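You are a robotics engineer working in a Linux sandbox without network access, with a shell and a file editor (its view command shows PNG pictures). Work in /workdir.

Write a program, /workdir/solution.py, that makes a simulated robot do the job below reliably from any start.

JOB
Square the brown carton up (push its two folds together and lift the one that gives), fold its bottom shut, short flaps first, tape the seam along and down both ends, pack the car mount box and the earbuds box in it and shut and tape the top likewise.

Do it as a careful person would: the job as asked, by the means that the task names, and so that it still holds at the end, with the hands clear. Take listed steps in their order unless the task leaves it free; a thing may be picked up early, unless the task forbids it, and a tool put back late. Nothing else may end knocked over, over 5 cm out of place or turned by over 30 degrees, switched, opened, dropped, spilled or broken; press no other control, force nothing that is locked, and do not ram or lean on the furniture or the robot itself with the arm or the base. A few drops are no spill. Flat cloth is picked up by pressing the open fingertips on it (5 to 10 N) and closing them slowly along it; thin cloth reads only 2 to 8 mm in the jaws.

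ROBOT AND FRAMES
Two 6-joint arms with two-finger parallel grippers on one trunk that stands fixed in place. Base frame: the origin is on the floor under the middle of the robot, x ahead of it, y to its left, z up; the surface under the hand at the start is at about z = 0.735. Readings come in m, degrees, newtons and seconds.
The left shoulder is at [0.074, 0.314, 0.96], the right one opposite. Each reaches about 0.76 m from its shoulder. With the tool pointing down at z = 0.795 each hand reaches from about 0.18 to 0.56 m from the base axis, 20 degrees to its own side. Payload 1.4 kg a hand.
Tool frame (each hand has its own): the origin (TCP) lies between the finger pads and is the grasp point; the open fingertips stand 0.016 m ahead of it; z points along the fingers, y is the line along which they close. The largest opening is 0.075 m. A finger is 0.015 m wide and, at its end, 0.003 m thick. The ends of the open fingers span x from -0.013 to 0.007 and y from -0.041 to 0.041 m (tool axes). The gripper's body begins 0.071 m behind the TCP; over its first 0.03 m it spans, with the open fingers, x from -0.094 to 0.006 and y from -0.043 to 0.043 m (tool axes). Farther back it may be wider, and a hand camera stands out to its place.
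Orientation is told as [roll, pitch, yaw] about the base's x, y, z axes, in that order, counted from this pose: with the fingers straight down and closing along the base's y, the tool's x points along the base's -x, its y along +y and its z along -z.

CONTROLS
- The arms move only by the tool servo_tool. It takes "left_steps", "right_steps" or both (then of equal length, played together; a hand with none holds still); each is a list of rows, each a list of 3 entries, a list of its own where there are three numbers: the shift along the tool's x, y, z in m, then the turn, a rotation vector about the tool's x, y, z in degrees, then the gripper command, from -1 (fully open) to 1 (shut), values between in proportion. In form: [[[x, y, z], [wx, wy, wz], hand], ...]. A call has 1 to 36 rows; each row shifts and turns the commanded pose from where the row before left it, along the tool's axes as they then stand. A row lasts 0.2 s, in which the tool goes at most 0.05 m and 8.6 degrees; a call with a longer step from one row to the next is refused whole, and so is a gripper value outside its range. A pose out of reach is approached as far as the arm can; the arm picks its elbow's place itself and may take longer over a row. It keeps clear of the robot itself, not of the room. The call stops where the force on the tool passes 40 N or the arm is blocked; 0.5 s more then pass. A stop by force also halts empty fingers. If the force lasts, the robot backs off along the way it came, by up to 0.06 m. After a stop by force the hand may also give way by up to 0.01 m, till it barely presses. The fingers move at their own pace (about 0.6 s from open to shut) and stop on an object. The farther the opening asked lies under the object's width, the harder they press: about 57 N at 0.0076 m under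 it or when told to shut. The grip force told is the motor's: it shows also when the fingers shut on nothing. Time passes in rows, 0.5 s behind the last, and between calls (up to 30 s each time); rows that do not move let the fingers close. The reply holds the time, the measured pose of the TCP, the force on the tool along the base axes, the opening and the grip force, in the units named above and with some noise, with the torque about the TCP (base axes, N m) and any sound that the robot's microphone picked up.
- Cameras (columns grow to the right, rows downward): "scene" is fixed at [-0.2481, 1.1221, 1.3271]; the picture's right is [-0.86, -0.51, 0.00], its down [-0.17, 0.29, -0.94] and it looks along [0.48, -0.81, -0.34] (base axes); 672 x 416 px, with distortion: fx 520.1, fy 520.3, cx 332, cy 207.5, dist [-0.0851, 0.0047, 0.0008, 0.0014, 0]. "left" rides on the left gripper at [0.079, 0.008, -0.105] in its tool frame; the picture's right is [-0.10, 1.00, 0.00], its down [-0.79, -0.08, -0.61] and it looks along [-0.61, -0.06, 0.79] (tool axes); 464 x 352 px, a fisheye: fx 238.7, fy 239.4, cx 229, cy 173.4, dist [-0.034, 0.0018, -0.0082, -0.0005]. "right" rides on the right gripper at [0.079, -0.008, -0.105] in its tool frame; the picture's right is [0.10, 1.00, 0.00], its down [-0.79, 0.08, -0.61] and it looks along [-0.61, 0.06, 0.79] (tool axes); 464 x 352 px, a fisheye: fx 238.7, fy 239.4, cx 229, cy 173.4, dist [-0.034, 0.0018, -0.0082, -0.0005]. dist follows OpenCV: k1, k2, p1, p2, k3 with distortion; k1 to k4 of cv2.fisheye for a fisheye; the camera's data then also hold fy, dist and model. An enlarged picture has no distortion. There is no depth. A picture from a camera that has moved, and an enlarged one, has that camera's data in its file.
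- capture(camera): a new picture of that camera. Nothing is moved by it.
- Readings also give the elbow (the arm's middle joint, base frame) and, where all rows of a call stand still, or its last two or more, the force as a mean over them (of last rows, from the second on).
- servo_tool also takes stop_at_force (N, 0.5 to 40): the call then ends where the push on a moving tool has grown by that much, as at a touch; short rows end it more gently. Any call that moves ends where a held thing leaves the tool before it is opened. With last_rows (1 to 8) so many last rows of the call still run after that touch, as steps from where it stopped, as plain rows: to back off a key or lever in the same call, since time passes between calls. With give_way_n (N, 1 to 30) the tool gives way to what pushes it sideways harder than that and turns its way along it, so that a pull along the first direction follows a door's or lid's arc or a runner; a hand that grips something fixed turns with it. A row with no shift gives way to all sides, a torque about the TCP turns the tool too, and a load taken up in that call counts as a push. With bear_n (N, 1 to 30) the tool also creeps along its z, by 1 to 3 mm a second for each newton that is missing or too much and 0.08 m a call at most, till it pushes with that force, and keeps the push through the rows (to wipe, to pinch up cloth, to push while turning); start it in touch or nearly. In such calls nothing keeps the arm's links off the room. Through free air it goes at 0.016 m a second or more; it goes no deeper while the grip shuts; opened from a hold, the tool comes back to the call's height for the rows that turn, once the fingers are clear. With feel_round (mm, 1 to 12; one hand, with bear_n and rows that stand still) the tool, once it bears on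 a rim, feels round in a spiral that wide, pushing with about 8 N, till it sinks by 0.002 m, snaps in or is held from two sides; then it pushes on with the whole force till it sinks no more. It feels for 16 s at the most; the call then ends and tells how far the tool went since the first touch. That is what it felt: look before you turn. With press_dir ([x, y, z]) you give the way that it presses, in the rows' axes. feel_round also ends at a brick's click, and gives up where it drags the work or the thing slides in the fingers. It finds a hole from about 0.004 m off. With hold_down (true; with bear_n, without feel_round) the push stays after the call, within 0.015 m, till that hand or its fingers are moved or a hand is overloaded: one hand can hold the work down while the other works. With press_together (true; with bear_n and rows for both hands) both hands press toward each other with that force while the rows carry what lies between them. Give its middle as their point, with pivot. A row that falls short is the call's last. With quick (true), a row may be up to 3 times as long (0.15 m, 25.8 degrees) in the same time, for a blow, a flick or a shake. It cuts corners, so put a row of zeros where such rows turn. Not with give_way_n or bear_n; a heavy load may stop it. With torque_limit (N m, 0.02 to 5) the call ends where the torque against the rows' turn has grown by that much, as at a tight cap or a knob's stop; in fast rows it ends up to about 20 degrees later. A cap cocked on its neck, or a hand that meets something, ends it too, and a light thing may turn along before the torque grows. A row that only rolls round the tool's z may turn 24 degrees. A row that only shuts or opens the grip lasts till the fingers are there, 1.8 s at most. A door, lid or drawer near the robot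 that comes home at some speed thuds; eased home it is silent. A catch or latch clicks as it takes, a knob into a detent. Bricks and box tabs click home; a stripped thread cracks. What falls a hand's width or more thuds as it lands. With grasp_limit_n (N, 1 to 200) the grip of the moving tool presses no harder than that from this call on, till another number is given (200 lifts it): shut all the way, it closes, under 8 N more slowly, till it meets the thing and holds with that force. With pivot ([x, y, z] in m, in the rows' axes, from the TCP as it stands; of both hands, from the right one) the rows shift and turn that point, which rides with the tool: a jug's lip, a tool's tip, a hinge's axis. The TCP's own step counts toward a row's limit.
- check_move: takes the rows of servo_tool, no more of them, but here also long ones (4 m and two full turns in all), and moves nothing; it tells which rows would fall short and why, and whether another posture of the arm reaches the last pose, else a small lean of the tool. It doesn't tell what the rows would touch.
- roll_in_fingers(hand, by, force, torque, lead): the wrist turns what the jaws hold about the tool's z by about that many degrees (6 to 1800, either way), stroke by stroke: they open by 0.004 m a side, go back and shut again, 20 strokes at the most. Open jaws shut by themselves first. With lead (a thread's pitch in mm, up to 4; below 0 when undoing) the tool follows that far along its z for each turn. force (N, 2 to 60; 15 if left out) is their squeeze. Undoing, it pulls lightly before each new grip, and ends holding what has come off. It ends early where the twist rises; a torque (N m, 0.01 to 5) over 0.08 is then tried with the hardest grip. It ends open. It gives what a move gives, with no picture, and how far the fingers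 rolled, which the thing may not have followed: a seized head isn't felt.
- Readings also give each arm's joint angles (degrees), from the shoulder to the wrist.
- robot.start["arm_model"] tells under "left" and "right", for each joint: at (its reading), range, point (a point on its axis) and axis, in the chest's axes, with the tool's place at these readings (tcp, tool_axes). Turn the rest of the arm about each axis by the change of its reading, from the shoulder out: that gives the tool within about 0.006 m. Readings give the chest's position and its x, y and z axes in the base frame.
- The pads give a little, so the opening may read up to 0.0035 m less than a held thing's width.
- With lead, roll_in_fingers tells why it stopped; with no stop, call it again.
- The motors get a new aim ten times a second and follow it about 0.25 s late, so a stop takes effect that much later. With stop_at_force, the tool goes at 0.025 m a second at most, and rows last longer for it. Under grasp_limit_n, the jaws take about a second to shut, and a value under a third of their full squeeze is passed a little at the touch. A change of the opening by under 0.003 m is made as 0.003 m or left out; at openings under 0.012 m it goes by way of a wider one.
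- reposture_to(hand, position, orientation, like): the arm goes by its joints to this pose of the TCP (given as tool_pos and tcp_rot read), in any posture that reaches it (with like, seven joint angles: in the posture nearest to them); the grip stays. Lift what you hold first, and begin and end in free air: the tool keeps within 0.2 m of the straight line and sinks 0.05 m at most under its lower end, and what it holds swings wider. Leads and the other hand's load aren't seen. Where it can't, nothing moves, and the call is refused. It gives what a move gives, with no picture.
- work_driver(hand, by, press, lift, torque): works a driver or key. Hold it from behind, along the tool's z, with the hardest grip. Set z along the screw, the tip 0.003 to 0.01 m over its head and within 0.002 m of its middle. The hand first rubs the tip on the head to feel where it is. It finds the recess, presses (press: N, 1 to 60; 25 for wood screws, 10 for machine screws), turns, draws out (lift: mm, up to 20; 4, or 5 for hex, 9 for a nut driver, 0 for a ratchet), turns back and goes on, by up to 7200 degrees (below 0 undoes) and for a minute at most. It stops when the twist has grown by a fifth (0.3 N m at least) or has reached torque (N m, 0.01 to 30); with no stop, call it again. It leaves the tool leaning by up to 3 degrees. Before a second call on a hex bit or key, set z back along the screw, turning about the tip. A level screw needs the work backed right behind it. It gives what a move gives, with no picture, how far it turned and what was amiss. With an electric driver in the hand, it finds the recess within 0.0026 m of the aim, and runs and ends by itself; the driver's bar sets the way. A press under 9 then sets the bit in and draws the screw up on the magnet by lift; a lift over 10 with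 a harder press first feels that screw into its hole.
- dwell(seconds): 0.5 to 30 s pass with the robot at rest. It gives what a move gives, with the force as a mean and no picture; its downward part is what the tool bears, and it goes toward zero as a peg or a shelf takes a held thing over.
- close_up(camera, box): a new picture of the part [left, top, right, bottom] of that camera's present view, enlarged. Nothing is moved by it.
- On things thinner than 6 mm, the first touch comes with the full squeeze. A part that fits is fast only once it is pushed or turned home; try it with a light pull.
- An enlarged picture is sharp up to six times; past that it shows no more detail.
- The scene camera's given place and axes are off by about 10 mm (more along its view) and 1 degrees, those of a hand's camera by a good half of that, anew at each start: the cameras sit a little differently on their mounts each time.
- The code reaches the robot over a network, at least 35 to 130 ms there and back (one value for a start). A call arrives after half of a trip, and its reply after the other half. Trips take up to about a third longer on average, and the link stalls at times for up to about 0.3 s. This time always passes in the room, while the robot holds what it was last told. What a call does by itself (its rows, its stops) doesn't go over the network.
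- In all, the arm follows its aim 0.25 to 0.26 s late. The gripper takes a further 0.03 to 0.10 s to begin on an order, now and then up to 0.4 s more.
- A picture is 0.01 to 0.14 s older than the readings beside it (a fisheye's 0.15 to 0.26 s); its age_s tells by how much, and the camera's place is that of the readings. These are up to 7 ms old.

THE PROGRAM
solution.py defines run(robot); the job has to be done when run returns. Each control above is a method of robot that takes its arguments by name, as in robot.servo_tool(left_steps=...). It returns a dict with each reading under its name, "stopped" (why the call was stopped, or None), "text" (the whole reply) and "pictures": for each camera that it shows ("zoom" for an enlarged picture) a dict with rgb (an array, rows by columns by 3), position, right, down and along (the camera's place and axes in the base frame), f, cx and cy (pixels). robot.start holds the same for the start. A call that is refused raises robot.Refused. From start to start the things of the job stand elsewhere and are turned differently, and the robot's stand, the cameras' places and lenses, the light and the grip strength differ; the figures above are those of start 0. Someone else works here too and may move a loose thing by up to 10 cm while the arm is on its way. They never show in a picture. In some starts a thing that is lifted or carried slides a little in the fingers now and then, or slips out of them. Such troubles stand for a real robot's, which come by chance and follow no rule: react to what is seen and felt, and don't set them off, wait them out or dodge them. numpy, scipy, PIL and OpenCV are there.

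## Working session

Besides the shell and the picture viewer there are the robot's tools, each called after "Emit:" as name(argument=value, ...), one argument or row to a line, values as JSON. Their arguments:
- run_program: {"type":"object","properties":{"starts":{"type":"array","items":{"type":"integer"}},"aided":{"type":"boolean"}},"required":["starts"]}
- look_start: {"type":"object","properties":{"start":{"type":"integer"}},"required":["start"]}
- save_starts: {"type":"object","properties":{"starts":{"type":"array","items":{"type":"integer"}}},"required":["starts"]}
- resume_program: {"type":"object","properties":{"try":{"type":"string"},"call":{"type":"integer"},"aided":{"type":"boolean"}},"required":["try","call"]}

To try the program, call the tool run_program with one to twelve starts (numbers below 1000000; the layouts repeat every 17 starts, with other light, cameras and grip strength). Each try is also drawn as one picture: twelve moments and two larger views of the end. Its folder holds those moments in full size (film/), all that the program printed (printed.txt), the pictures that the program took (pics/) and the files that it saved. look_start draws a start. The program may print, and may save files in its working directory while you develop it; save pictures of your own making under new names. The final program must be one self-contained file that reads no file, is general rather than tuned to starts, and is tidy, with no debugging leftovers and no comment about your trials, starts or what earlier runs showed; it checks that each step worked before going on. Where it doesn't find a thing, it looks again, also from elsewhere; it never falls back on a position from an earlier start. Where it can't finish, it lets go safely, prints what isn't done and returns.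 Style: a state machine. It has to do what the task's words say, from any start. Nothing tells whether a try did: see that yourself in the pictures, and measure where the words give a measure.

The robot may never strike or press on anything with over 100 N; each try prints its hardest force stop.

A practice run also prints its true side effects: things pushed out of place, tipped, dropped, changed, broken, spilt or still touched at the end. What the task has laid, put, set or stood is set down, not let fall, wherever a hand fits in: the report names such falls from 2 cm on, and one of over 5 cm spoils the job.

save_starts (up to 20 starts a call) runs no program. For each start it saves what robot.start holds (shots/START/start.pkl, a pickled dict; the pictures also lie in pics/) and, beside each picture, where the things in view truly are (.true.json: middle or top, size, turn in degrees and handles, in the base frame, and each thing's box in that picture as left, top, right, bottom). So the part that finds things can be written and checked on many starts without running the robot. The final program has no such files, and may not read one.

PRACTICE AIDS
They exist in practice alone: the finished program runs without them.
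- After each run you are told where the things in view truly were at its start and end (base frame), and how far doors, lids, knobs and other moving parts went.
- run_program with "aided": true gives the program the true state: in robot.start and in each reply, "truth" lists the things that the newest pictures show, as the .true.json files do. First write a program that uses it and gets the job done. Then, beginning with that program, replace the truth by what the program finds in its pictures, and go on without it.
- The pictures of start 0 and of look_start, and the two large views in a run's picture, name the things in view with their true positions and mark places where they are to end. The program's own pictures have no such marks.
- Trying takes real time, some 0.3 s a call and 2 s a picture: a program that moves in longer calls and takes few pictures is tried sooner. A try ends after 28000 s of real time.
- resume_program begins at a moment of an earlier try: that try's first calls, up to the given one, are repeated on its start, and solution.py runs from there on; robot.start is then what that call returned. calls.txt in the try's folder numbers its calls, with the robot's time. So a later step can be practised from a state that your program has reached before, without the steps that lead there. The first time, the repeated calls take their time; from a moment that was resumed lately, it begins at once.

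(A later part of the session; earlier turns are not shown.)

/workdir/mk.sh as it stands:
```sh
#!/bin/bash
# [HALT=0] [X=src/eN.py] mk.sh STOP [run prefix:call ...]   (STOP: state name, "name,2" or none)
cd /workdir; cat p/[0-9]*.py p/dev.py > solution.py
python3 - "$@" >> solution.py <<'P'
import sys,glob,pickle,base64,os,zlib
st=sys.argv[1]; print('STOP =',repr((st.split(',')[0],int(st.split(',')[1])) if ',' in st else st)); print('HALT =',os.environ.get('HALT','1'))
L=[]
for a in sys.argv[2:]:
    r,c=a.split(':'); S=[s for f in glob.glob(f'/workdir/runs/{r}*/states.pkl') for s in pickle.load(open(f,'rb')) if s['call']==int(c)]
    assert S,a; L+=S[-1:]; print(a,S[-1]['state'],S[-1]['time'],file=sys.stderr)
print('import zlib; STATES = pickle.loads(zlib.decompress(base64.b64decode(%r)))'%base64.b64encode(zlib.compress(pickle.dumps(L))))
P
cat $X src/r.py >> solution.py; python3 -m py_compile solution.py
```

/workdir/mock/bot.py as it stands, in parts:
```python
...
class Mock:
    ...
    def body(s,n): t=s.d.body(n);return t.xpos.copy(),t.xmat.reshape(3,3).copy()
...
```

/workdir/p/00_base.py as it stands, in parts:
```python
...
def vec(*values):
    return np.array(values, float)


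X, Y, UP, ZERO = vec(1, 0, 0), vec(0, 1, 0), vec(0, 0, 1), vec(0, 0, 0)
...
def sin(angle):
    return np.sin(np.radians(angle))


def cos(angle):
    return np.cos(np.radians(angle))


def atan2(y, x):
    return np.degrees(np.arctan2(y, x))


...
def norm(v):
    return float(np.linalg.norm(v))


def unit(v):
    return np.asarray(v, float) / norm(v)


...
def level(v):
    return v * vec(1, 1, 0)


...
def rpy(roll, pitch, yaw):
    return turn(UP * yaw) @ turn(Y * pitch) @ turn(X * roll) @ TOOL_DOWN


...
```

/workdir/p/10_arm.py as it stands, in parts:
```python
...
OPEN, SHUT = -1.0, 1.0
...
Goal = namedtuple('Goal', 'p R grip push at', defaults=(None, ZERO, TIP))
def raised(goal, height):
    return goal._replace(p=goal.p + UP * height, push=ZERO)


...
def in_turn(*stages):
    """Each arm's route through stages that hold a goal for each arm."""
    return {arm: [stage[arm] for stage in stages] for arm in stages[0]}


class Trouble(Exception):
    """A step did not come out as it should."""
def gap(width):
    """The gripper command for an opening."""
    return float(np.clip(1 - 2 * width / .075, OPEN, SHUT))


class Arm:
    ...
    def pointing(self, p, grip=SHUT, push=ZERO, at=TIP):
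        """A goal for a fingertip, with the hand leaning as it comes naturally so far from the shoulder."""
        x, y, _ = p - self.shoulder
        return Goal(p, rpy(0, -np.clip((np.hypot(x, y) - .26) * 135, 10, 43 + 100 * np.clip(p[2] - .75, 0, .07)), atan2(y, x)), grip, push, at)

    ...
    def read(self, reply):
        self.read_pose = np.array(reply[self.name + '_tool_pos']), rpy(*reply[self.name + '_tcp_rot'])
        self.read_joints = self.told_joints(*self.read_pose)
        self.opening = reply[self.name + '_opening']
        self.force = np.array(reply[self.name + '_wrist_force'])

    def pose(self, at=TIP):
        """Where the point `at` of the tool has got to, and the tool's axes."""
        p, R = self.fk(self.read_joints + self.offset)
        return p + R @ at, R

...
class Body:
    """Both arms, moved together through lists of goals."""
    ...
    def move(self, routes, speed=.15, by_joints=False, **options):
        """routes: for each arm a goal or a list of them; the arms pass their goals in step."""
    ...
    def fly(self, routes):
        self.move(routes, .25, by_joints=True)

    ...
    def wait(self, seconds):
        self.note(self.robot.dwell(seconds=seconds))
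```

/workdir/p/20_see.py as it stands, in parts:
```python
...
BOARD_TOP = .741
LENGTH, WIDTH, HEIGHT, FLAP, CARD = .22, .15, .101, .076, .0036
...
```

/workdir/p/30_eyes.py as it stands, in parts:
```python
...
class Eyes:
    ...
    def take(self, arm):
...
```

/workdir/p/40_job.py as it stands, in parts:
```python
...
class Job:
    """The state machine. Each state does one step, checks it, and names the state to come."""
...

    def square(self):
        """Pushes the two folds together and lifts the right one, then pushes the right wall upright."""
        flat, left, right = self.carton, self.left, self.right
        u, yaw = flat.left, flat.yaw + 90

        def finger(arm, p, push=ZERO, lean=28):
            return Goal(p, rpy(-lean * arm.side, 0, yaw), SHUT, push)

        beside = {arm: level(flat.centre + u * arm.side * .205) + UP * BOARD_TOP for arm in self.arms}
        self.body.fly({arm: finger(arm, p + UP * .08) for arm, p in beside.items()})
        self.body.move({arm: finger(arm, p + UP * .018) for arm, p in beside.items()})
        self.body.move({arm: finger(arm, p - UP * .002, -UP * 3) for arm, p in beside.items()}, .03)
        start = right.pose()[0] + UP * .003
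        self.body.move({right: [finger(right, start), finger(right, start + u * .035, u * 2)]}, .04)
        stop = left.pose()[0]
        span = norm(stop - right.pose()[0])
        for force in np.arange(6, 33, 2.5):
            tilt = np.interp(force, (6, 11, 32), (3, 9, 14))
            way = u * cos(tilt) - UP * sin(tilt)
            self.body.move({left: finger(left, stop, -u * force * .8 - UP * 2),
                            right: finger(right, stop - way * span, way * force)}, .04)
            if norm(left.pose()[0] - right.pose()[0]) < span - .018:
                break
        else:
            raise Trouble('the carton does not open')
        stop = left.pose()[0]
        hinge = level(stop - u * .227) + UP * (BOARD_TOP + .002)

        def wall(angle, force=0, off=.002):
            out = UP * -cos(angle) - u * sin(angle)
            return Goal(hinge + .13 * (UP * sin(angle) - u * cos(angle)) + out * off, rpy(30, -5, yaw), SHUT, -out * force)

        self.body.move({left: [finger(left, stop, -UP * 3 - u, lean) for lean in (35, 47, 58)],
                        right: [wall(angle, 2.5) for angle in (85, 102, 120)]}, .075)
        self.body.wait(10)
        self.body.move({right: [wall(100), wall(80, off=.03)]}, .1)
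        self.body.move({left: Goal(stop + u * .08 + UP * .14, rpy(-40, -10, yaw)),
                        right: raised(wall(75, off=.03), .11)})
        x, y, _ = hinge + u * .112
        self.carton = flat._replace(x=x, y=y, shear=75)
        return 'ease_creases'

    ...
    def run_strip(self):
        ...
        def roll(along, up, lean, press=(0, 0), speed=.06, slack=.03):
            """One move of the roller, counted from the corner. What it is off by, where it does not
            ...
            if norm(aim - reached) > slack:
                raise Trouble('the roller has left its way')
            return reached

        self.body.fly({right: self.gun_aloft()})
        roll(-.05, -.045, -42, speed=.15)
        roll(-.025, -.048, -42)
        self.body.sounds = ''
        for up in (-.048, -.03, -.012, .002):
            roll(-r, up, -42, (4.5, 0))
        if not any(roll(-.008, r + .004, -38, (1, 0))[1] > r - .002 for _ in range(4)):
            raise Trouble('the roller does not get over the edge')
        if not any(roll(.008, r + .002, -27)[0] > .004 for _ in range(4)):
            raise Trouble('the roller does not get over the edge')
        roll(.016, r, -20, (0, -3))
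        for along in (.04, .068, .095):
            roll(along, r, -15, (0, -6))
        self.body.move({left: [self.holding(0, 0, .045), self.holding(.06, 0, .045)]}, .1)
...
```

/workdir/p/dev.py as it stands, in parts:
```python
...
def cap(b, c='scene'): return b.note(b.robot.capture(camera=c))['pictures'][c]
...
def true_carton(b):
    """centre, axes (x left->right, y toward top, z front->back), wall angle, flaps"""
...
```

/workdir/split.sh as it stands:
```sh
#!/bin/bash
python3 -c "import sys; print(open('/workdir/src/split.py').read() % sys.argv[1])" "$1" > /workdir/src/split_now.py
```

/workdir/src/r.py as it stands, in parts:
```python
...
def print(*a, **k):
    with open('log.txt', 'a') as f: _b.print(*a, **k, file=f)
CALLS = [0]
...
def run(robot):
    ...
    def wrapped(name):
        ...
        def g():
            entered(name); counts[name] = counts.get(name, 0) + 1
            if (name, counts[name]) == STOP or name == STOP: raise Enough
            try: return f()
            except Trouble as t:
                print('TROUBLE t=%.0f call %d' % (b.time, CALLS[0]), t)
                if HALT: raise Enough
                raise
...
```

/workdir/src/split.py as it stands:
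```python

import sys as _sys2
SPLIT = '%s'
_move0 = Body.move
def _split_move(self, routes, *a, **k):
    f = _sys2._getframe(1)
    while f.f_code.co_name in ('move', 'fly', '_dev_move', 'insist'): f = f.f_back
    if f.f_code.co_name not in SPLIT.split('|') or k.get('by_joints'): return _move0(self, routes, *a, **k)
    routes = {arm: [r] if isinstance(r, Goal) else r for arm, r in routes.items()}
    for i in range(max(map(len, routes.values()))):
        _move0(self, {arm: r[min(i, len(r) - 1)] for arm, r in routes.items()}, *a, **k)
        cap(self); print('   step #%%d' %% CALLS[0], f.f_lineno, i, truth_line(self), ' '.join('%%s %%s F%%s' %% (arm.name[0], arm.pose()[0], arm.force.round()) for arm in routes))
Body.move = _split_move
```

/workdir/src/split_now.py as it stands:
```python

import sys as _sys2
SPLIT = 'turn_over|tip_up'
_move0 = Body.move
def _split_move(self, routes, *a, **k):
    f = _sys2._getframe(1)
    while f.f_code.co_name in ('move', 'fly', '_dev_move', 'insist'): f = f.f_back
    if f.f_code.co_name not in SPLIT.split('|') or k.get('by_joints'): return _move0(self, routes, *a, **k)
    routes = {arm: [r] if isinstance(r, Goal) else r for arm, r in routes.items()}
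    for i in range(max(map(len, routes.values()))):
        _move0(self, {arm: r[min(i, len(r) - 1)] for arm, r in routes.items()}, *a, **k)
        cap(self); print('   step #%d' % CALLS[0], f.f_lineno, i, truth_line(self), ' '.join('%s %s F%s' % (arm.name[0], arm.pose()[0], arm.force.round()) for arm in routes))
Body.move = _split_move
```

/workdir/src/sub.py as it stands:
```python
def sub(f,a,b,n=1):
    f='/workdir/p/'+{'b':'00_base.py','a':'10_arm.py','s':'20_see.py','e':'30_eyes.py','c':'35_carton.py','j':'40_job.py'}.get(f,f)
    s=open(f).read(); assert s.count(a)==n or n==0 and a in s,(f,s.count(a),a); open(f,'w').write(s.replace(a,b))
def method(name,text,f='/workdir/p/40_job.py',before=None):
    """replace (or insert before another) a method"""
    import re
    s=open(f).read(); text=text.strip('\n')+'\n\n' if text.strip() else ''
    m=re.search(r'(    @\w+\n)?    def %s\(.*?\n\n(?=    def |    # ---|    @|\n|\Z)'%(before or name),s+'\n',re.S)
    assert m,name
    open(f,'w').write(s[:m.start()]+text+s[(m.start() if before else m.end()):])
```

```bash
cd /workdir && cp -r p p_082 && cat > /tmp/e.py <<'E'
exec(open('/workdir/src/sub.py').read())
method('square','''
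    def square(self):
        """Pushes the two folds together and lifts the right one, till the walls lean the other way."""
        carton, left, right = self.carton, self.left, self.right
        u, yaw = carton.left, carton.yaw + 90

        def finger(arm, p, push=ZERO, lean=28):
            return Goal(p, rpy(-lean * arm.side, 0, yaw), SHUT, push)

        def diagonal(shear):
            """From the left fold to the right one."""
            return UP * WIDTH * sin(shear) - u * (LENGTH + WIDTH * cos(shear))

        def squeeze(reach, force, lean=28):
            push = unit(reach) * force
            return {left: finger(left, stop, level(push) * .8 - UP * 2, lean), right: finger(right, stop + reach, -push)}

        def span():
            return norm(left.pose()[0] - right.pose()[0])

        first = diagonal(carton.shear)
        beside = {arm: level(carton.centre - (first / 2 - u * .02) * arm.side) + UP * BOARD_TOP for arm in self.arms}
        self.body.fly({arm: finger(arm, p + UP * (.075 + first[2])) for arm, p in beside.items()})
        self.body.move({arm: finger(arm, p + UP * .018) for arm, p in beside.items()})
        self.body.move({arm: finger(arm, p - UP * .002, -UP * 3) for arm, p in beside.items()}, .03)
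        stop, start = left.pose()[0], right.pose()[0] + UP * max(0, first[2] - .012)
        self.body.move({left: finger(left, stop, -u * 2 - UP * 2),
                        right: [finger(right, start), finger(right, start + u * .04, u * 3 - UP * (first[2] < .012))]}, .04)
        stop, shut = left.pose()[0], span()
        for force in np.arange(6, 33, 2.5):
            tilt = max(np.interp(force, (6, 11, 32), (3, 9, 14)), atan2(first[2], -first @ u))
            self.body.move(squeeze((UP * sin(tilt) - u * cos(tilt)) * shut, force), .04)
            if span() < shut - .016 - force * .0006:
                break
        else:
            raise Trouble('the carton does not open')
        self.body.move(in_turn(*[squeeze(diagonal(shear), force, lean) for shear, force, lean in (
            (50, 9, 28), (70, 7, 32), (90, 6, 40), (105, 5, 49), (120, 5, 58)) if norm(diagonal(shear)) < span()
                                 or shear == 120]), .07)
        self.body.wait(10)
        self.body.move(in_turn(squeeze(diagonal(100), 2, 58), squeeze(diagonal(80) * 1.06, 0, 58)), .08)
        self.body.move({left: Goal(stop + u * .08 + UP * .14, rpy(-40, -10, yaw)),
                        right: finger(right, stop + diagonal(75) + UP * .09)})
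        x, y, _ = stop - u * .005 + diagonal(70) / 2
        self.carton = carton._replace(x=x, y=y, shear=70)
        return 'ease_creases'
''')
sub('j','''        for up in (-.048, -.03, -.012, .002):
            roll(-r, up, -42, (4.5, 0))''','''        for up in (-.048, -.031, -.015, -.002):
            roll(-r, up, -42, (4.5, 0), slack=.05)''')
sub('../src/split.py',"for arm in routes))","for arm in routes), {k[:3]: (t['centre'], t.get('tilt'), t.get('yaw')) for k, t in self.fresh.items() if 'box' in k and 'pack' in SPLIT and self.time > 400})")
E
python3 /tmp/e.py && ./split.sh "square|pack|let_go" && cat >> src/split_now.py <<'E'
_grip0 = Body.grip
def _grip1(self, arm, *a, **k):
    _grip0(self, arm, *a, **k)
    if self.time > 400: cap(self, arm.name); print('grip', self.fresh.get('earbuds box'))
Body.grip = _grip1
_pack0 = Job.pack
def _pack1(self):
    m = Body.move
    def mv(b, *a, **k):
        m(b, *a, **k)
        if self.held[self.left]: self.eyes.take(self.left); print('held #%d' % CALLS[0], self.left.pose(ZERO)[0], b.fresh.get('earbuds box'))
    Body.move = mv
    return _pack0(self)
Job.pack = _pack1
E
sed -i "s/if (name, counts\[name\]) == STOP or name == STOP: raise Enough/if (name, counts[name]) == STOP or isinstance(STOP, str) and name in STOP.split('+'): raise Enough/" src/r.py
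X=src/split_now.py ./mk.sh tip_up+fold_short_flaps 082_start10:82 082_start13:70 082_start4:102 082_start12:79 082_start5:61 082_start14:337; ls runs | tail -3
```

```text
082_start5
082_start7
082_start8
082_start10:82 square 125.2
082_start13:70 square 104.3
082_start4:102 square 151.4
082_start12:79 square 118.5
082_start5:61 square 92.8
082_start14:337 pack 574.9
```

Emit:
resume_program(
  try="082_start13",
  call=70,
  aided=true,
)

```text
start 13: the program ran to its end; ended at 122 s after 31 calls; force stops 0; side effects: parcel board is still touched; carton is still touched; carton right is still touched; carton left is still touched; picture: runs/083_start13/film.png
truly, at the start (base frame, m): brown carton middle [0.487, -0.161, 0.743], turned -89.0 degrees; car mount box middle [0.374, 0.132, 0.765], turned -52.0 degrees; brown carton inside top [0.443, -0.162, 0.819], turned -89.0 degrees; earbuds box middle [0.58, 0.041, 0.757], turned -157.0 degrees; brown carton back bottom flap middle [0.4, -0.312, 0.752], turned to 0.0 degrees (shut 90.0, open 0.0); brown carton front bottom flap middle [0.399, -0.162, 0.743], turned to 0.0 degrees (shut 90.0, open 0.0); brown carton left bottom flap middle [0.402, -0.127, 0.749], turned to 0.0 degrees (shut 90.0, open 0.0); brown carton right bottom flap middle [0.404, -0.347, 0.745], turned to -0.0 degrees (shut 90.0, open 0.0); brown carton back wall middle [0.489, -0.311, 0.752], turned to 178.0 degrees (shut 90.0, open 0.0); brown carton left wall middle [0.487, -0.126, 0.749], turned to 2.0 degrees (shut 90.0, open 0.0); brown carton right wall middle [0.489, -0.346, 0.745], turned to 2.0 degrees (shut 90.0, open 0.0); packing board middle [0.538, -0.236, 0.738], turned -89.0 degrees; brown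 carton back top flap middle [0.578, -0.31, 0.752], turned to 0.0 degrees (shut 90.0, open 0.0); brown carton front top flap middle [0.576, -0.16, 0.743], turned to 0.0 degrees (shut 90.0, open 0.0); brown carton left top flap middle [0.572, -0.125, 0.749], turned to 0.0 degrees (shut 90.0, open 0.0); brown carton right top flap middle [0.574, -0.345, 0.745], turned to -0.0 degrees (shut 90.0, open 0.0)
truly, at the end (base frame, m): brown carton middle [0.456, -0.044, 0.769], turned -90.0 degrees; car mount box middle [0.371, 0.289, 0.759], turned -90.0 degrees; brown carton inside top [0.411, -0.025, 0.844], turned -90.0 degrees; earbuds box middle [0.505, 0.289, 0.751], turned -95.0 degrees; brown carton left wall middle [0.456, -0.008, 0.767], turned to 2.0 degrees (shut 90.0, open 0.0); brown carton right wall middle [0.457, -0.223, 0.817], turned to 2.0 degrees (shut 90.0, open 0.0); brown carton left bottom flap middle [0.371, -0.009, 0.767], turned to 0.0 degrees (shut 90.0, open 0.0); brown carton right bottom flap middle [0.372, -0.223, 0.817], turned to 0.1 degrees (shut 90.0, open 0.0); brown carton back wall middle [0.457, -0.187, 0.815], turned to 178.0 degrees (shut 90.0, open 0.0); brown carton left top flap middle [0.541, -0.007, 0.767], turned to 0.0 degrees (shut 90.0, open 0.0); brown carton front bottom flap middle [0.367, -0.044, 0.77], turned to 0.1 degrees (shut 90.0, open 0.0); brown carton back bottom flap middle [0.368, -0.187, 0.815], turned to 0.0 degrees (shut 90.0, open 0.0); brown carton front top flap middle [0.545, -0.043, 0.77], turned to 0.1 degrees (shut 90.0, open 0.0); brown carton back top flap middle [0.546, -0.186, 0.815], turned to 0.0 degrees (shut 90.0, open 0.0); packing board middle [0.538, -0.236, 0.738], turned -89.0 degrees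; red tape gun middle [0.536, -0.587, 0.77], turned 11.0 degrees
truly, parts that move: brown carton back bottom flap turns from 90 (shut) to 0 (open) degrees: 0 at the start, 0 to 0 on the way, 0 at the end; brown carton front bottom flap turns from 90 (shut) to 0 (open) degrees: 0 at the start, 0 to 0.1 on the way, 0.1 at the end; brown carton left bottom flap turns from 90 (shut) to 0 (open) degrees: 0 at the start, 0 to 0 on the way, 0 at the end; brown carton right bottom flap turns from 90 (shut) to 0 (open) degrees: -0 at the start, -0 to 0.1 on the way, 0.1 at the end; brown carton back wall turns from 90 (shut) to 0 (open) degrees: 178 at the start, 178 to 178 on the way, 178 at the end; brown carton left wall turns from 90 (shut) to 0 (open) degrees: 2 at the start, 2 to 2 on the way, 2 at the end; brown carton right wall turns from 90 (shut) to 0 (open) degrees: 2 at the start, 2 to 2 on the way, 2 at the end; brown carton back top flap turns from 90 (shut) to 0 (open) degrees: 0 at the start, 0 to 0 on the way, 0 at the end
```

Emit:
resume_program(
  try="082_start10",
  call=82,
  aided=true,
)

```text
start 10: the program ran to its end; ended at 145 s after 31 calls; force stops 0; side effects: parcel board is still touched; carton is still touched; carton right is still touched; carton left is still touched; picture: runs/084_start10/film.png
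truly, at the start (base frame, m): brown carton middle [0.321, -0.188, 0.743], turned -11.0 degrees; car mount box middle [0.289, 0.134, 0.765], turned -74.0 degrees; brown carton inside top [0.312, -0.231, 0.819], turned -11.0 degrees; earbuds box middle [0.412, 0.028, 0.757], turned -9.0 degrees; brown carton left bottom flap middle [0.27, -0.264, 0.749], turned to 0.0 degrees (shut 90.0, open 0.0); brown carton front bottom flap middle [0.304, -0.275, 0.743], turned to 0.0 degrees (shut 90.0, open 0.0); brown carton left wall middle [0.286, -0.181, 0.749], turned to 2.0 degrees (shut 90.0, open 0.0); packing board middle [0.381, -0.247, 0.738], turned -90.0 degrees; brown carton left top flap middle [0.302, -0.098, 0.749], turned to 0.0 degrees (shut 90.0, open 0.0); brown carton back bottom flap middle [0.451, -0.303, 0.752], turned to 0.0 degrees (shut 90.0, open 0.0); brown carton front top flap middle [0.337, -0.1, 0.743], turned to 0.0 degrees (shut 90.0, open 0.0); brown carton back wall middle [0.468, -0.216, 0.752], turned to 178.0 degrees (shut 90.0, open 0.0); short pink lead middle [0.419, 0.538, 0.737]; brown carton back top flap middle [0.485, -0.129, 0.752], turned to 0.0 degrees (shut 90.0, open 0.0); brown carton right top flap middle [0.518, -0.139, 0.745], turned to -0.0 degrees (shut 90.0, open 0.0); narrow pink plug middle [0.502, 0.519, 0.739], turned -90.0 degrees
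truly, at the end (base frame, m): brown carton middle [0.436, -0.042, 0.773], turned -90.0 degrees; car mount box middle [0.245, 0.139, 0.765], turned -30.0 degrees; brown carton inside top [0.392, -0.021, 0.847], turned -90.0 degrees; earbuds box middle [0.403, 0.277, 0.751], turned 89.0 degrees; brown carton left wall middle [0.436, -0.006, 0.77], turned to 2.0 degrees (shut 90.0, open 0.0); brown carton right wall middle [0.438, -0.219, 0.827], turned to 2.0 degrees (shut 90.0, open 0.0); brown carton left bottom flap middle [0.351, -0.007, 0.77], turned to 0.0 degrees (shut 90.0, open 0.0); brown carton right bottom flap middle [0.353, -0.219, 0.827], turned to 0.0 degrees (shut 90.0, open 0.0); brown carton back wall middle [0.437, -0.183, 0.824], turned to 178.0 degrees (shut 90.0, open 0.0); brown carton right top flap middle [0.523, -0.218, 0.827], turned to 0.0 degrees (shut 90.0, open 0.0); brown carton left top flap middle [0.521, -0.006, 0.77], turned to 0.2 degrees (shut 90.0, open 0.0); brown carton front bottom flap middle [0.348, -0.042, 0.773], turned to 0.1 degrees (shut 90.0, open 0.0); packing board middle [0.381, -0.246, 0.738], turned -90.0 degrees; brown carton back bottom flap middle [0.349, -0.184, 0.823], turned to 0.3 degrees (shut 90.0, open 0.0); brown carton back top flap middle [0.526, -0.183, 0.824], turned to 0.0 degrees (shut 90.0, open 0.0); brown carton front top flap middle [0.525, -0.041, 0.774], turned to 0.1 degrees (shut 90.0, open 0.0)
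truly, parts that move: brown carton left bottom flap turns from 90 (shut) to 0 (open) degrees: 0 at the start, 0 to 0 on the way, 0 at the end; brown carton front bottom flap turns from 90 (shut) to 0 (open) degrees: 0 at the start, 0 to 0.1 on the way, 0.1 at the end; brown carton left wall turns from 90 (shut) to 0 (open) degrees: 2 at the start, 2 to 2 on the way, 2 at the end; brown carton left top flap turns from 90 (shut) to 0 (open) degrees: 0 at the start, 0 to 0.5 on the way, 0.2 at the end; brown carton back bottom flap turns from 90 (shut) to 0 (open) degrees: 0 at the start, 0 to 0.6 on the way, 0.3 at the end; brown carton front top flap turns from 90 (shut) to 0 (open) degrees: 0 at the start, 0 to 0.1 on the way, 0.1 at the end; brown carton back wall turns from 90 (shut) to 0 (open) degrees: 178 at the start, 178 to 178 on the way, 178 at the end; brown carton back top flap turns from 90 (shut) to 0 (open) degrees: 0 at the start, 0 to 0 on the way, 0 at the end
```

Emit:
resume_program(
  try="082_start14",
  call=337,
  aided=true,
)

```text
start 14: the program ran to its end; ended at 612 s after 37 calls; force stops 0; side effects: earbuds box was let fall 3 cm into its place; picture: runs/085_start14/film.png
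truly, at the start (base frame, m): brown carton middle [0.368, -0.108, 0.743], turned -85.0 degrees; car mount box middle [0.334, 0.151, 0.765], turned -102.0 degrees; brown carton inside top [0.323, -0.111, 0.819], turned -85.0 degrees; earbuds box middle [0.473, 0.083, 0.757], turned 105.0 degrees; brown carton left bottom flap middle [0.28, -0.08, 0.749], turned to 0.0 degrees (shut 90.0, open 0.0); brown carton front bottom flap middle [0.279, -0.115, 0.743], turned to 0.0 degrees (shut 90.0, open 0.0); brown carton left wall middle [0.365, -0.073, 0.749], turned to 2.0 degrees (shut 90.0, open 0.0); brown carton back bottom flap middle [0.292, -0.265, 0.752], turned to 0.0 degrees (shut 90.0, open 0.0); brown carton back wall middle [0.38, -0.257, 0.752], turned to 178.0 degrees (shut 90.0, open 0.0); brown carton left top flap middle [0.449, -0.066, 0.749], turned to 0.0 degrees (shut 90.0, open 0.0); brown carton front top flap middle [0.456, -0.1, 0.743], turned to 0.0 degrees (shut 90.0, open 0.0); packing board middle [0.435, -0.246, 0.738], turned -91.0 degrees; brown carton back top flap middle [0.469, -0.25, 0.752], turned to 0.0 degrees (shut 90.0, open 0.0); short pink lead middle [0.468, 0.538, 0.737]; short blue lead middle [0.468, 0.623, 0.737]; narrow pink plug middle [0.552, 0.519, 0.739], turned -90.0 degrees
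truly, at the end (base frame, m): brown carton middle [0.354, -0.144, 0.793], turned 93.0 degrees; car mount box middle [0.416, -0.136, 0.769], turned -87.0 degrees; brown carton inside top [0.43, -0.14, 0.749], turned 93.0 degrees; earbuds box middle [0.374, 0.035, 0.778], turned 84.0 degrees; brown carton front top flap middle [0.355, -0.143, 0.882], turned to 1.5 degrees (shut 90.0, open 0.0); brown carton right top flap middle [0.425, -0.028, 0.878], turned to 4.3 degrees (shut 90.0, open 0.0); brown carton right wall middle [0.425, -0.025, 0.793], turned to 87.5 degrees (shut 90.0, open 0.0); brown carton left top flap middle [0.436, -0.248, 0.878], turned to 0.0 degrees (shut 90.0, open 0.0); brown carton back top flap middle [0.507, -0.13, 0.882], turned to -0.6 degrees (shut 90.0, open 0.0); brown carton right bottom flap middle [0.428, -0.063, 0.751], turned to 96.8 degrees (shut 90.0, open 0.0); brown carton front bottom flap middle [0.392, -0.142, 0.743], turned to 90.4 degrees (shut 90.0, open 0.0); brown carton left wall middle [0.436, -0.248, 0.793], turned to 87.5 degrees (shut 90.0, open 0.0); brown carton back wall middle [0.507, -0.13, 0.793], turned to 92.5 degrees (shut 90.0, open 0.0); brown carton left bottom flap middle [0.432, -0.211, 0.752], turned to 98.1 degrees (shut 90.0, open 0.0); brown carton back bottom flap middle [0.469, -0.132, 0.743], turned to 90.3 degrees (shut 90.0, open 0.0); packing board middle [0.436, -0.246, 0.738], turned -91.0 degrees
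truly, parts that move: brown carton left bottom flap turns from 90 (shut) to 0 (open) degrees: 0 at the start, 0 to 167.2 on the way, 98.1 at the end; brown carton front bottom flap turns from 90 (shut) to 0 (open) degrees: 0 at the start, -8.3 to 90.6 on the way, 90.4 at the end; brown carton left wall turns from 90 (shut) to 0 (open) degrees: 2 at the start, 2 to 135 on the way, 87.5 at the end; brown carton back bottom flap turns from 90 (shut) to 0 (open) degrees: 0 at the start, -14.2 to 90.6 on the way, 90.3 at the end; brown carton back wall turns from 90 (shut) to 0 (open) degrees: 178 at the start, 45 to 178 on the way, 92.5 at the end; brown carton left top flap turns from 90 (shut) to 0 (open) degrees: 0 at the start, 0 to 0 on the way, 0 at the end; brown carton front top flap turns from 90 (shut) to 0 (open) degrees: 0 at the start, -4.3 to 9.4 on the way, 1.5 at the end; brown carton back top flap turns from 90 (shut) to 0 (open) degrees: 0 at the start, -12.3 to 9.5 on the way, -0.6 at the end
```

```bash
cd /workdir; for r in 083_start13 084_start10; do grep -v "spot\|HEARD" runs/$r/log.txt | sed -E 's/TRUE \[[^]]*\] yaw -?[0-9]* top \[[^]]*\]//; s/  */ /g; s/0\././g' | cut -c1-150; done; grep "held\|grip\|see" runs/085_start14/log.txt | sed -E "s/'name': '[^']*',//; s/'box'.*//" | cut -c1-220
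```

```text
== square t=104 call 70
 step #73 1197 0 wall 2 {} l [.441 .058 .76 ] F[ 1. -. .] r [ .446 -.353 .756] F[. 2. 2.] {}
 step #75 1198 0 wall 2 {} l [.438 .064 .736] F[-3. 1. 5.] r [ .447 -.354 .743] F[-3. 2. 9.] {}
 step #77 1200 0 wall 2 {} l [.438 .059 .738] F[ 5. -. -2.] r [ .445 -.353 .747] F[ 4. -1. -2.] {}
 step #79 1200 1 wall 2 {} l [.438 .059 .738] F[ 2. 1. -1.] r [ .447 -.311 .745] F[ 3. -5. -1.] {}
 step #81 1205 0 wall 2 {} l [.438 .058 .738] F[-1. 6. -1.] r [ .442 -.308 .76 ] F[ . -6. -2.] {}
 step #83 1205 0 wall 2 {} l [.439 .059 .739] F[ 1. 8. -2.] r [ .441 -.304 .778] F[-2. -8. -2.] {}
 step #85 1205 0 wall 2 {} l [.439 .059 .739] F[-3. 1. -1.] r [ .444 -.3 .798] F[ -. -1. .] {}
 step #87 1205 0 wall 2 {} l [.439 .058 .739] F[ 3. 11. -1.] r [ .443 -.298 .803] F[ -3. -12. .] {}
 step #89 1205 0 wall 2 {} l [.439 .058 .739] F[-. 15. -1.] r [ .445 -.296 .809] F[ 4. -16. .] {}
 step #91 1205 0 wall 2 {} l [.439 .057 .739] F[ 4. 14. -1.] r [ .445 -.295 .813] F[ -2. -16. 2.] {}
 step #93 1205 0 wall 2 {} l [.439 .057 .739] F[-2. 18. -2.] r [ .445 -.293 .817] F[ 2. -19. 2.] {}
 step #95 1205 0 wall 2 {} l [.439 .056 .739] F[-4. 2. -1.] r [ .445 -.291 .821] F[ -. -21. 3.] {}
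 step #97 1205 0 wall 2 {} l [.439 .055 .74 ] F[ 1. 2. -2.] r [ .445 -.289 .826] F[ 3. -25. 3.] {}
 step #99 1205 0 wall 2 {} l [.439 .055 .74 ] F[ 2. 23. -.] r [ .446 -.287 .833] F[ -3. -24. 5.] {}
 step #101 1205 0 wall 2 {} l [.439 .054 .74 ] F[ 3. 24. -2.] r [ .445 -.284 .836] F[ . -28. 6.] {}
TROUBLE t=122 call 101 the carton does not open
== square t=125 call 82
 step #85 1197 0 wall 2 {} l [.422 .062 .757] F[-. -. 2.] r [ .422 -.346 .758] F[-2. -. 1.] {}
 step #87 1198 0 wall 2 {} l [.42 .067 .74 ] F[-4. 1. 8.] r [ .422 -.347 .739] F[-5. 1. 8.] {}
 step #89 1200 0 wall 2 {} l [.42 .061 .742] F[ 1. -1. -.] r [ .421 -.345 .742] F[ 3. -. -2.] {}
 step #91 1200 1 wall 2 {} l [.42 .061 .742] F[2. 1. .] r [ .422 -.309 .742] F[ 1. -6. -.] {}
 step #93 1205 0 wall 2 {} l [.419 .061 .743] F[-1. 6. -1.] r [ .421 -.307 .764] F[ 2. -7. -2.] {}
 step #95 1205 0 wall 2 {} l [.42 .061 .743] F[-2. 8. -2.] r [ .422 -.303 .785] F[-. -9. -1.] {}
 step #97 1205 0 wall 2 {} l [.42 .061 .743] F[-2. 1. -.] r [ .423 -.3 .803] F[ 4. -12. -1.] {}
 step #99 1205 0 wall 2 {} l [.421 .06 .743] F[ 3. 11. -2.] r [ .424 -.298 .807] F[ -2. -13. .] {}
 step #101 1205 0 wall 2 {} l [.42 .06 .744] F[-2. 13. -1.] r [ .425 -.296 .813] F[ -3. -14. 1.] {}
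 step #103 1205 0 wall 2 {} l [.421 .059 .744] F[-. 15. -2.] r [ .425 -.295 .817] F[ -1. -16. 2.] {}
 step #105 1205 0 wall 2 {} l [.42 .058 .744] F[-2. 18. -2.] r [ .425 -.292 .822] F[ -2. -19. 2.] {}
 step #107 1205 0 wall 2 {} l [.421 .058 .745] F[ 3. 18. -3.] r [ .425 -.291 .827] F[ -1. -2. 4.] {}
 step #109 1205 0 wall 2 {} l [.42 .057 .745] F[-2. 23. -1.] r [ .425 -.289 .833] F[ 2. -24. 4.] {}
 step #111 1205 0 wall 2 {} l [.42 .057 .745] F[ . 23. -2.] r [ .425 -.287 .837] F[ 1. -27. 5.] {}
 step #113 1205 0 wall 2 {} l [.421 .056 .745] F[ 1. 26. -2.] r [ .427 -.284 .845] F[ -2. -27. 6.] {}
TROUBLE t=144 call 113 the carton does not open
grip { 'centre': [0.465, 0.284, 0.751], 'size': [0.054, 0.075, 0.032], 'yaw': 91.0, 'tilt': 0, 'foot_top_z': [0.735, 0.767]}
held #349 [0.456 0.278 0.871] { 'centre': [0.466, 0.284, 0.855], 'size': [0.054, 0.075, 0.032], 'yaw': 91.0, 'tilt': 1, 'foot_top_z': [0.838, 0.871]}
held #351 [0.332 0.254 0.982] { 'centre': [0.325, 0.256, 0.933], 'size': [0.054, 0.075, 0.032], 'yaw': 85.0, 'tilt': 57, 'foot_top_z': [0.892, 0.975]}
held #353 [0.368 0.041 0.983] { 'centre': [0.361, 0.045, 0.932], 'size': [0.054, 0.075, 0.032], 'yaw': 85.0, 'tilt': 58, 'foot_top_z': [0.891, 0.973]}
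held #356 [0.377 0.038 0.885] { 'centre': [0.362, 0.044, 0.834], 'size': [0.054, 0.075, 0.032], 'yaw': 85.0, 'tilt': 69, 'foot_top_z': [0.793, 0.876]}
held #358 [0.379 0.042 0.869] { 'centre': [0.363, 0.048, 0.82], 'size': [0.054, 0.075, 0.032], 'yaw': 85.0, 'tilt': 71, 'foot_top_z': [0.779, 0.861]}
held #361 [0.378 0.039 0.865] { 'centre': [0.362, 0.043, 0.817], 'size': [0.054, 0.075, 0.032], 'yaw': 85.0, 'tilt': 72, 'foot_top_z': [0.775, 0.86]}
grip { 'centre': [0.374, 0.035, 0.778], 'size': [0.054, 0.075, 0.032], 'yaw': 84.0, 'tilt': 90, 'foot_top_z': [0.741, 0.816]}
  see #368 q=0.00 (0.409 0.026 yaw -100 sh 87 UP (0, 0, 0, 0)) 1.2s TRUE [ 0.43  -0.137  0.793] yaw 93 top [0. 0. 1.] wall 88 {'kb': 90, 'fb': 90, 'ft': 2, 'lb': 98, 'rb': 97, 'rt': 4}
  see #371 q=0.43 (0.440 -0.106 yaw -91 sh 90 UP (0, 0, 0, 0)) 1.2s TRUE [ 0.43  -0.137  0.793] yaw 93 top [0. 0. 1.] wall 88 {'kb': 90, 'fb': 90, 'ft': 2, 'lb': 98, 'rb': 97, 'rt': 4}
  see #374 q=0.77 (0.436 -0.140 yaw -87 sh 87 UP (0, 0, 0, 0)) 1.8s TRUE [ 0.43  -0.137  0.793] yaw 93 top [0. 0. 1.] wall 88 {'kb': 90, 'fb': 90, 'ft': 2, 'lb': 98, 'rb': 97, 'rt': 4}
```

```bash
cd /workdir
cat > src/e_sq.py <<'E'
def wall_now(b):
    cap(b); T = b.fresh
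    return true_carton(b)
def experiment(job):
    b, left, right = job.body, job.left, job.right
    def trial(ll, lg, rl, rg, lift, tilt):
        c, R, a, _ = wall_now(b)
        u = -unit(level(R[:, 0])); yaw = atan2(u[1], u[0]) - 90; c = level(c) + OFF
        lean, grip = {left: ll, right: rl}, {left: gap(lg) if lg else SHUT, right: gap(rg) if rg else SHUT}
        def finger(arm, p, push=ZERO): return Goal(p, rpy(-lean[arm] * arm.side, 0, yaw), grip[arm], push)
        beside = {left: c + u * .203 + UP * BOARD_TOP, right: c - u * .21 + UP * BOARD_TOP}
        b.move({arm: finger(arm, p + UP * .02) for arm, p in beside.items()})
        b.move({arm: finger(arm, p - UP * .002, -UP * 3) for arm, p in beside.items()}, .03)
        stop, start = left.pose()[0], right.pose()[0]
        b.move({left: finger(left, stop - UP * .002, -u * 2 - UP * 3), right: [finger(right, start + UP * lift, -UP * 2.5 * (lift == 0)), finger(right, start + u * .042 + UP * lift, u * 5 - UP * 2.5 * (lift == 0))]}, .04)
        out = 'L%d/%d R%d/%d lift %d tilt %d w0 %.1f o %.4f dz %.1f %.1f:' % (ll, lg * 1e3, rl, rg * 1e3, lift * 1e3, tilt, a, right.opening, (left.pose()[0] - stop)[2] * 1e3, (right.pose()[0] - start)[2] * 1e3)
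        stop = vec(*left.pose()[0][:2], stop[2]); shut = norm(left.pose()[0] - right.pose()[0])
        for force in (6, 8, 10.5, 13, 16, 20):
            way = UP * sin(tilt) - u * cos(tilt)
            b.move({left: finger(left, stop - UP * .002, level(way) * force * .8 - UP * 3), right: finger(right, stop + way * shut, -way * force)}, .04)
            a1 = wall_now(b)[2]
            out += ' %g:%.1f(%.0f)' % (force, a1, (shut - norm(left.pose()[0] - right.pose()[0])) * 1e3)
            if a1 > a + .7 or shut - norm(left.pose()[0] - right.pose()[0]) > .03: break
        print(out)
        b.move({left: finger(left, stop, -u * 4 - UP * 2), right: finger(right, stop - u * shut + UP * .004, u * 5)}, .06)
        b.move({left: [finger(left, stop + u * .01), finger(left, stop + u * .012 + UP * .03)], right: [finger(right, stop - u * (shut + .015) + UP * .004), finger(right, stop - u * (shut + .02) + UP * .05)]}, .08)
        c, R, a, _ = wall_now(b)
        # press flat and drag back to the start
        c = level(c) + OFF + UP * (BOARD_TOP + .012); back = np.clip(HOME - level(c), -.04, .04)
        def top(arm, f, s=0, h=0): return arm.pointing(c + u * arm.side * .09 + back * s + UP * h, push=-UP * f + back * 40 * s * (f > 0))
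        b.move({arm: top(arm, 0, 0, .06) for arm in job.arms}, .2)
        b.move({arm: [top(arm, 0), top(arm, 6), top(arm, 6, 1), top(arm, 6, 1), top(arm, 3, 1), top(arm, 0, 1), top(arm, 0, 1, .05)] for arm in job.arms}, .1)
        b.move({arm: finger(arm, p + UP * .06) for arm, p in beside.items()}, .2)
    c = wall_now(b)[0]
    OFF = level(job.carton.centre - c); HOME = level(job.carton.centre)
    b.fly({arm: Goal(HOME + Y * arm.side * .205 + UP * (BOARD_TOP + .08), rpy(-30 * arm.side, 0, 0), SHUT) for arm in job.arms})
    for t in TRIALS: trial(*t)
E
cat > /tmp/tr.py <<'E'
TRIALS=[(28,0,28,0,0,6),(40,0,28,0,0,6),(40,0,45,0,0,6),(40,0,45,.006,0,6),(40,0,30,.012,0,6),(40,0,40,.012,0,6),(28,0,30,.012,0,6),(50,0,30,.012,0,6),(40,0,30,.008,0,6),(40,0,30,.016,0,6),(40,0,10,0,0,6),(40,0,0,0,0,6)]
E
X="src/e_sq.py /tmp/tr.py" ./mk.sh none 082_start10:82 082_start13:70 082_start4:102 082_start12:79 082_start5:61
```

```text
082_start10:82 square 125.2
082_start13:70 square 104.3
082_start4:102 square 151.4
082_start12:79 square 118.5
082_start5:61 square 92.8
```

Emit:
resume_program(
  try="082_start13",
  call=70,
  aided=true,
)

```text
start 13: the program crashed; ended at 155 s after 50 calls; force stops 1, the hardest at 40 N; side effects: none; picture: runs/086_start13/film.png
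truly, at the start (base frame, m): brown carton middle [0.487, -0.161, 0.743], turned -89.0 degrees; car mount box middle [0.374, 0.132, 0.765], turned -52.0 degrees; brown carton inside top [0.443, -0.162, 0.819], turned -89.0 degrees; earbuds box middle [0.58, 0.041, 0.757], turned -157.0 degrees; brown carton back bottom flap middle [0.4, -0.312, 0.752], turned to 0.0 degrees (shut 90.0, open 0.0); brown carton front bottom flap middle [0.399, -0.162, 0.743], turned to 0.0 degrees (shut 90.0, open 0.0); brown carton left bottom flap middle [0.402, -0.127, 0.749], turned to 0.0 degrees (shut 90.0, open 0.0); brown carton right bottom flap middle [0.404, -0.347, 0.745], turned to -0.0 degrees (shut 90.0, open 0.0); brown carton back wall middle [0.489, -0.311, 0.752], turned to 178.0 degrees (shut 90.0, open 0.0); brown carton left wall middle [0.487, -0.126, 0.749], turned to 2.0 degrees (shut 90.0, open 0.0); brown carton right wall middle [0.489, -0.346, 0.745], turned to 2.0 degrees (shut 90.0, open 0.0); packing board middle [0.538, -0.236, 0.738], turned -89.0 degrees; brown carton back top flap middle [0.578, -0.31, 0.752], turned to 0.0 degrees (shut 90.0, open 0.0); brown carton front top flap middle [0.576, -0.16, 0.743], turned to 0.0 degrees (shut 90.0, open 0.0); brown carton left top flap middle [0.572, -0.125, 0.749], turned to 0.0 degrees (shut 90.0, open 0.0); brown carton right top flap middle [0.574, -0.345, 0.745], turned to -0.0 degrees (shut 90.0, open 0.0)
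truly, at the end (base frame, m): brown carton middle [0.456, -0.04, 0.743], turned -92.0 degrees; car mount box middle [0.371, 0.289, 0.759], turned -90.0 degrees; brown carton inside top [0.412, -0.038, 0.819], turned -92.0 degrees; earbuds box middle [0.505, 0.289, 0.751], turned -95.0 degrees; brown carton right wall middle [0.45, -0.225, 0.745], turned to 2.0 degrees (shut 90.0, open 0.0); brown carton left wall middle [0.457, -0.005, 0.749], turned to 2.0 degrees (shut 90.0, open 0.0); packing board middle [0.538, -0.236, 0.738], turned -89.0 degrees; brown carton left bottom flap middle [0.373, -0.001, 0.749], turned to 0.0 degrees (shut 90.0, open 0.0); brown carton right bottom flap middle [0.365, -0.221, 0.745], turned to 0.1 degrees (shut 90.0, open 0.0); brown carton back wall middle [0.451, -0.189, 0.752], turned to 178.0 degrees (shut 90.0, open 0.0); brown carton left top flap middle [0.542, -0.008, 0.749], turned to 0.0 degrees (shut 90.0, open 0.0); brown carton front bottom flap middle [0.367, -0.036, 0.743], turned to 0.1 degrees (shut 90.0, open 0.0); brown carton back top flap middle [0.54, -0.193, 0.752], turned to 0.0 degrees (shut 90.0, open 0.0); brown carton back bottom flap middle [0.362, -0.186, 0.752], turned to 0.0 degrees (shut 90.0, open 0.0); brown carton front top flap middle [0.545, -0.043, 0.743], turned to 0.1 degrees (shut 90.0, open 0.0); red tape gun middle [0.536, -0.587, 0.77], turned 11.0 degrees
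truly, parts that move: brown carton back bottom flap turns from 90 (shut) to 0 (open) degrees: 0 at the start, 0 to 0 on the way, 0 at the end; brown carton front bottom flap turns from 90 (shut) to 0 (open) degrees: 0 at the start, 0 to 0.1 on the way, 0.1 at the end; brown carton left bottom flap turns from 90 (shut) to 0 (open) degrees: 0 at the start, 0 to 0 on the way, 0 at the end; brown carton right bottom flap turns from 90 (shut) to 0 (open) degrees: -0 at the start, -0 to 0.1 on the way, 0.1 at the end; brown carton back wall turns from 90 (shut) to 0 (open) degrees: 178 at the start, 178 to 178 on the way, 178 at the end; brown carton left wall turns from 90 (shut) to 0 (open) degrees: 2 at the start, 2 to 2 on the way, 2 at the end; brown carton right wall turns from 90 (shut) to 0 (open) degrees: 2 at the start, 2 to 2 on the way, 2 at the end; brown carton back top flap turns from 90 (shut) to 0 (open) degrees: 0 at the start, 0 to 0 on the way, 0 at the end
Traceback (most recent call last):
  File "solution.py", line 1842, in run
    try: experiment(job)
         ~~~~~~~~~~^^^^^
  File "solution.py", line 1772, in experiment
    for t in TRIALS: trial(*t)
                     ~~~~~^^^^
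  File "solution.py", line 1750, in trial
    b.move({left: finger(left, stop - UP * .002, -u * 2 - UP * 3), right: [finger(right, start + UP * lift, -UP * 2.5 * (lift == 0)), finger(right, start + u * .042 + UP * lift, u * 5 - UP * 2.5 * (lift == 0))]}, .04)
    ~~~~~~^^^^^^^^^^^^^^^^^^^^^^^^^^^^^^^^^^^^^^^^^^^^^^^^^^^^^^^^^^^^^^^^^^^^^^^^^^^^^^^^^^^^^^^^^^^^^^^^^^^^^^^^^^^^^^^^^^^^^^^^^^^^^^^^^^^^^^^^^^^^^^^^^^^^^^^^^^^^^^^^^^^^^^^^^^^^^^^^^^^^^^^^^^^^^^^^^^^^^^^^^^^^^^^
  File "solution.py", line 1866, in _dev_move
    return _move(self, routes, *a, **k)
  File "solution.py", line 320, in move
    self.play({arm: plan[1:] for arm, plan in plans.items()}, **options)
    ~~~~~~~~~^^^^^^^^^^^^^^^^^^^^^^^^^^^^^^^^^^^^^^^^^^^^^^^^^^^^^^^^^^^
  File "solution.py", line 1855, in _dev_play
    try: return _play(self, plans, **o)
                ~~~~~^^^^^^^^^^^^^^^^^^
  File "solution.py", line 296, in play
    raise Trouble(reply['stopped'] or 'a pose was out of reach')
<run_path>.Trouble: stopped in row 7 (right hand): the force on the tool passed its limit at 40 N (the readings are from after the stop); the commanded pose is now the measured one
```

```bash
cd /workdir; cat runs/086*/log.txt | cut -c1-170; cat runs/086*/printed.txt | tail -5
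```

```text
L28/0 R28/0 lift 0 tilt 6 w0 2.0 o 0.0000 dz 1.2 2.5: 6:2.0(2) 8:2.0(4) 10.5:2.0(5) 13:2.0(7) 16:2.0(8) 20:2.0(11)
L40/0 R28/0 lift 0 tilt 6 w0 2.0 o 0.0000 dz 0.9 2.5: 6:2.0(2) 8:2.0(3) 10.5:2.0(5) 13:2.0(7) 16:2.0(8) 20:2.0(10)
STOPPED 154.7 stopped in row 7 (right hand): the force on the tool passed its limit at 40 N (the readings are from after the stop); the commanded pose is now the measured
== square t=155 call 120
    try: return _play(self, plans, **o)
                ~~~~~^^^^^^^^^^^^^^^^^^
  File "solution.py", line 296, in play
    raise Trouble(reply['stopped'] or 'a pose was out of reach')
<run_path>.Trouble: stopped in row 7 (right hand): the force on the tool passed its limit at 40 N (the readings are from after the stop); the commanded pose is now the measured one
```

```bash
cd /workdir && tail -4 runs/086*/trace.txt | cut -c1-200; python3 - <<'E'
s=open('src/e_sq.py').read()
s=s.replace("""right: [finger(right, start + UP * lift, -UP * 2.5 * (lift == 0)), finger(right, start + u * .042 + UP * lift, u * 5 - UP * 2.5 * (lift == 0))]}, .04)""",
"""right: [finger(right, start + UP * .002), finger(right, start + u * .038 + UP * .002, u * 1)]}, .04)
        here = level(right.pose()[0]) + UP * start[2]
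        if lift == 0: b.move({right: [finger(right, here, u * 1 - UP * 3), finger(right, here, u * 4 - UP * 3)]}, .04)
        else: b.move({right: finger(right, here + UP * lift, u * 4)}, .04)""")
s=s.replace("    for t in TRIALS: trial(*t)","""    for t in TRIALS:
        try: trial(*t)
        except Trouble as e:
            print(t, e); b.move({arm: raised(Goal(*arm.pose()), .06) for arm in job.arms})""")
open('src/e_sq.py','w').write(s)
E
cat > /tmp/tr.py <<'E'
TRIALS=[(40,0,30,.012,0,6),(40,0,40,.006,0,6),(40,0,30,.018,0,6),(40,0,40,0,0,6),(40,0,28,0,.004,6),(40,0,28,0,.007,6),(28,0,28,0,.007,6),(40,0,40,0,.005,6),(40,0,10,0,0,6),(40,0,0,0,0,6),(40,0,-10,0,0,6),(10,0,0,0,0,6)]
E
X="src/e_sq.py /tmp/tr.py" ./mk.sh none 082_start10:82 082_start13:70 082_start4:102 082_start12:79 082_start5:61 2>/dev/null
```

```text
#119 t=153 trial:1748 l n=4 p [0.45  0.08  0.737] rpy [-39.   0.  -2.] err [-0.  5. -2.] rot [1. 0. 0.] F [-1.  0.  6.] o 0.000 L20/1
#119 t=153 trial:1748 r n=4 p [ 0.438 -0.34   0.744] rpy [44. -0. -2.] err [ 2. -3.  5.] rot [-1.  0.  0.] F [-5.  2.  9.] o 0.000 L23/2
#120 t=155 trial:1750 l n=7 p [0.449 0.077 0.738] rpy [-41.   0.  -2.] err [-1. -3.  3.] rot [-1.  0. -0.] F [0. 0. 0.] o 0.000 L0/0
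#120 t=155 trial:1750 r n=7 p [ 0.441 -0.307  0.75 ] rpy [46. -1. -2.] err [ 2. -9.  6.] rot [ 1. -1.  0.] F [0. 0. 0.] o 0.000 L0/0
```

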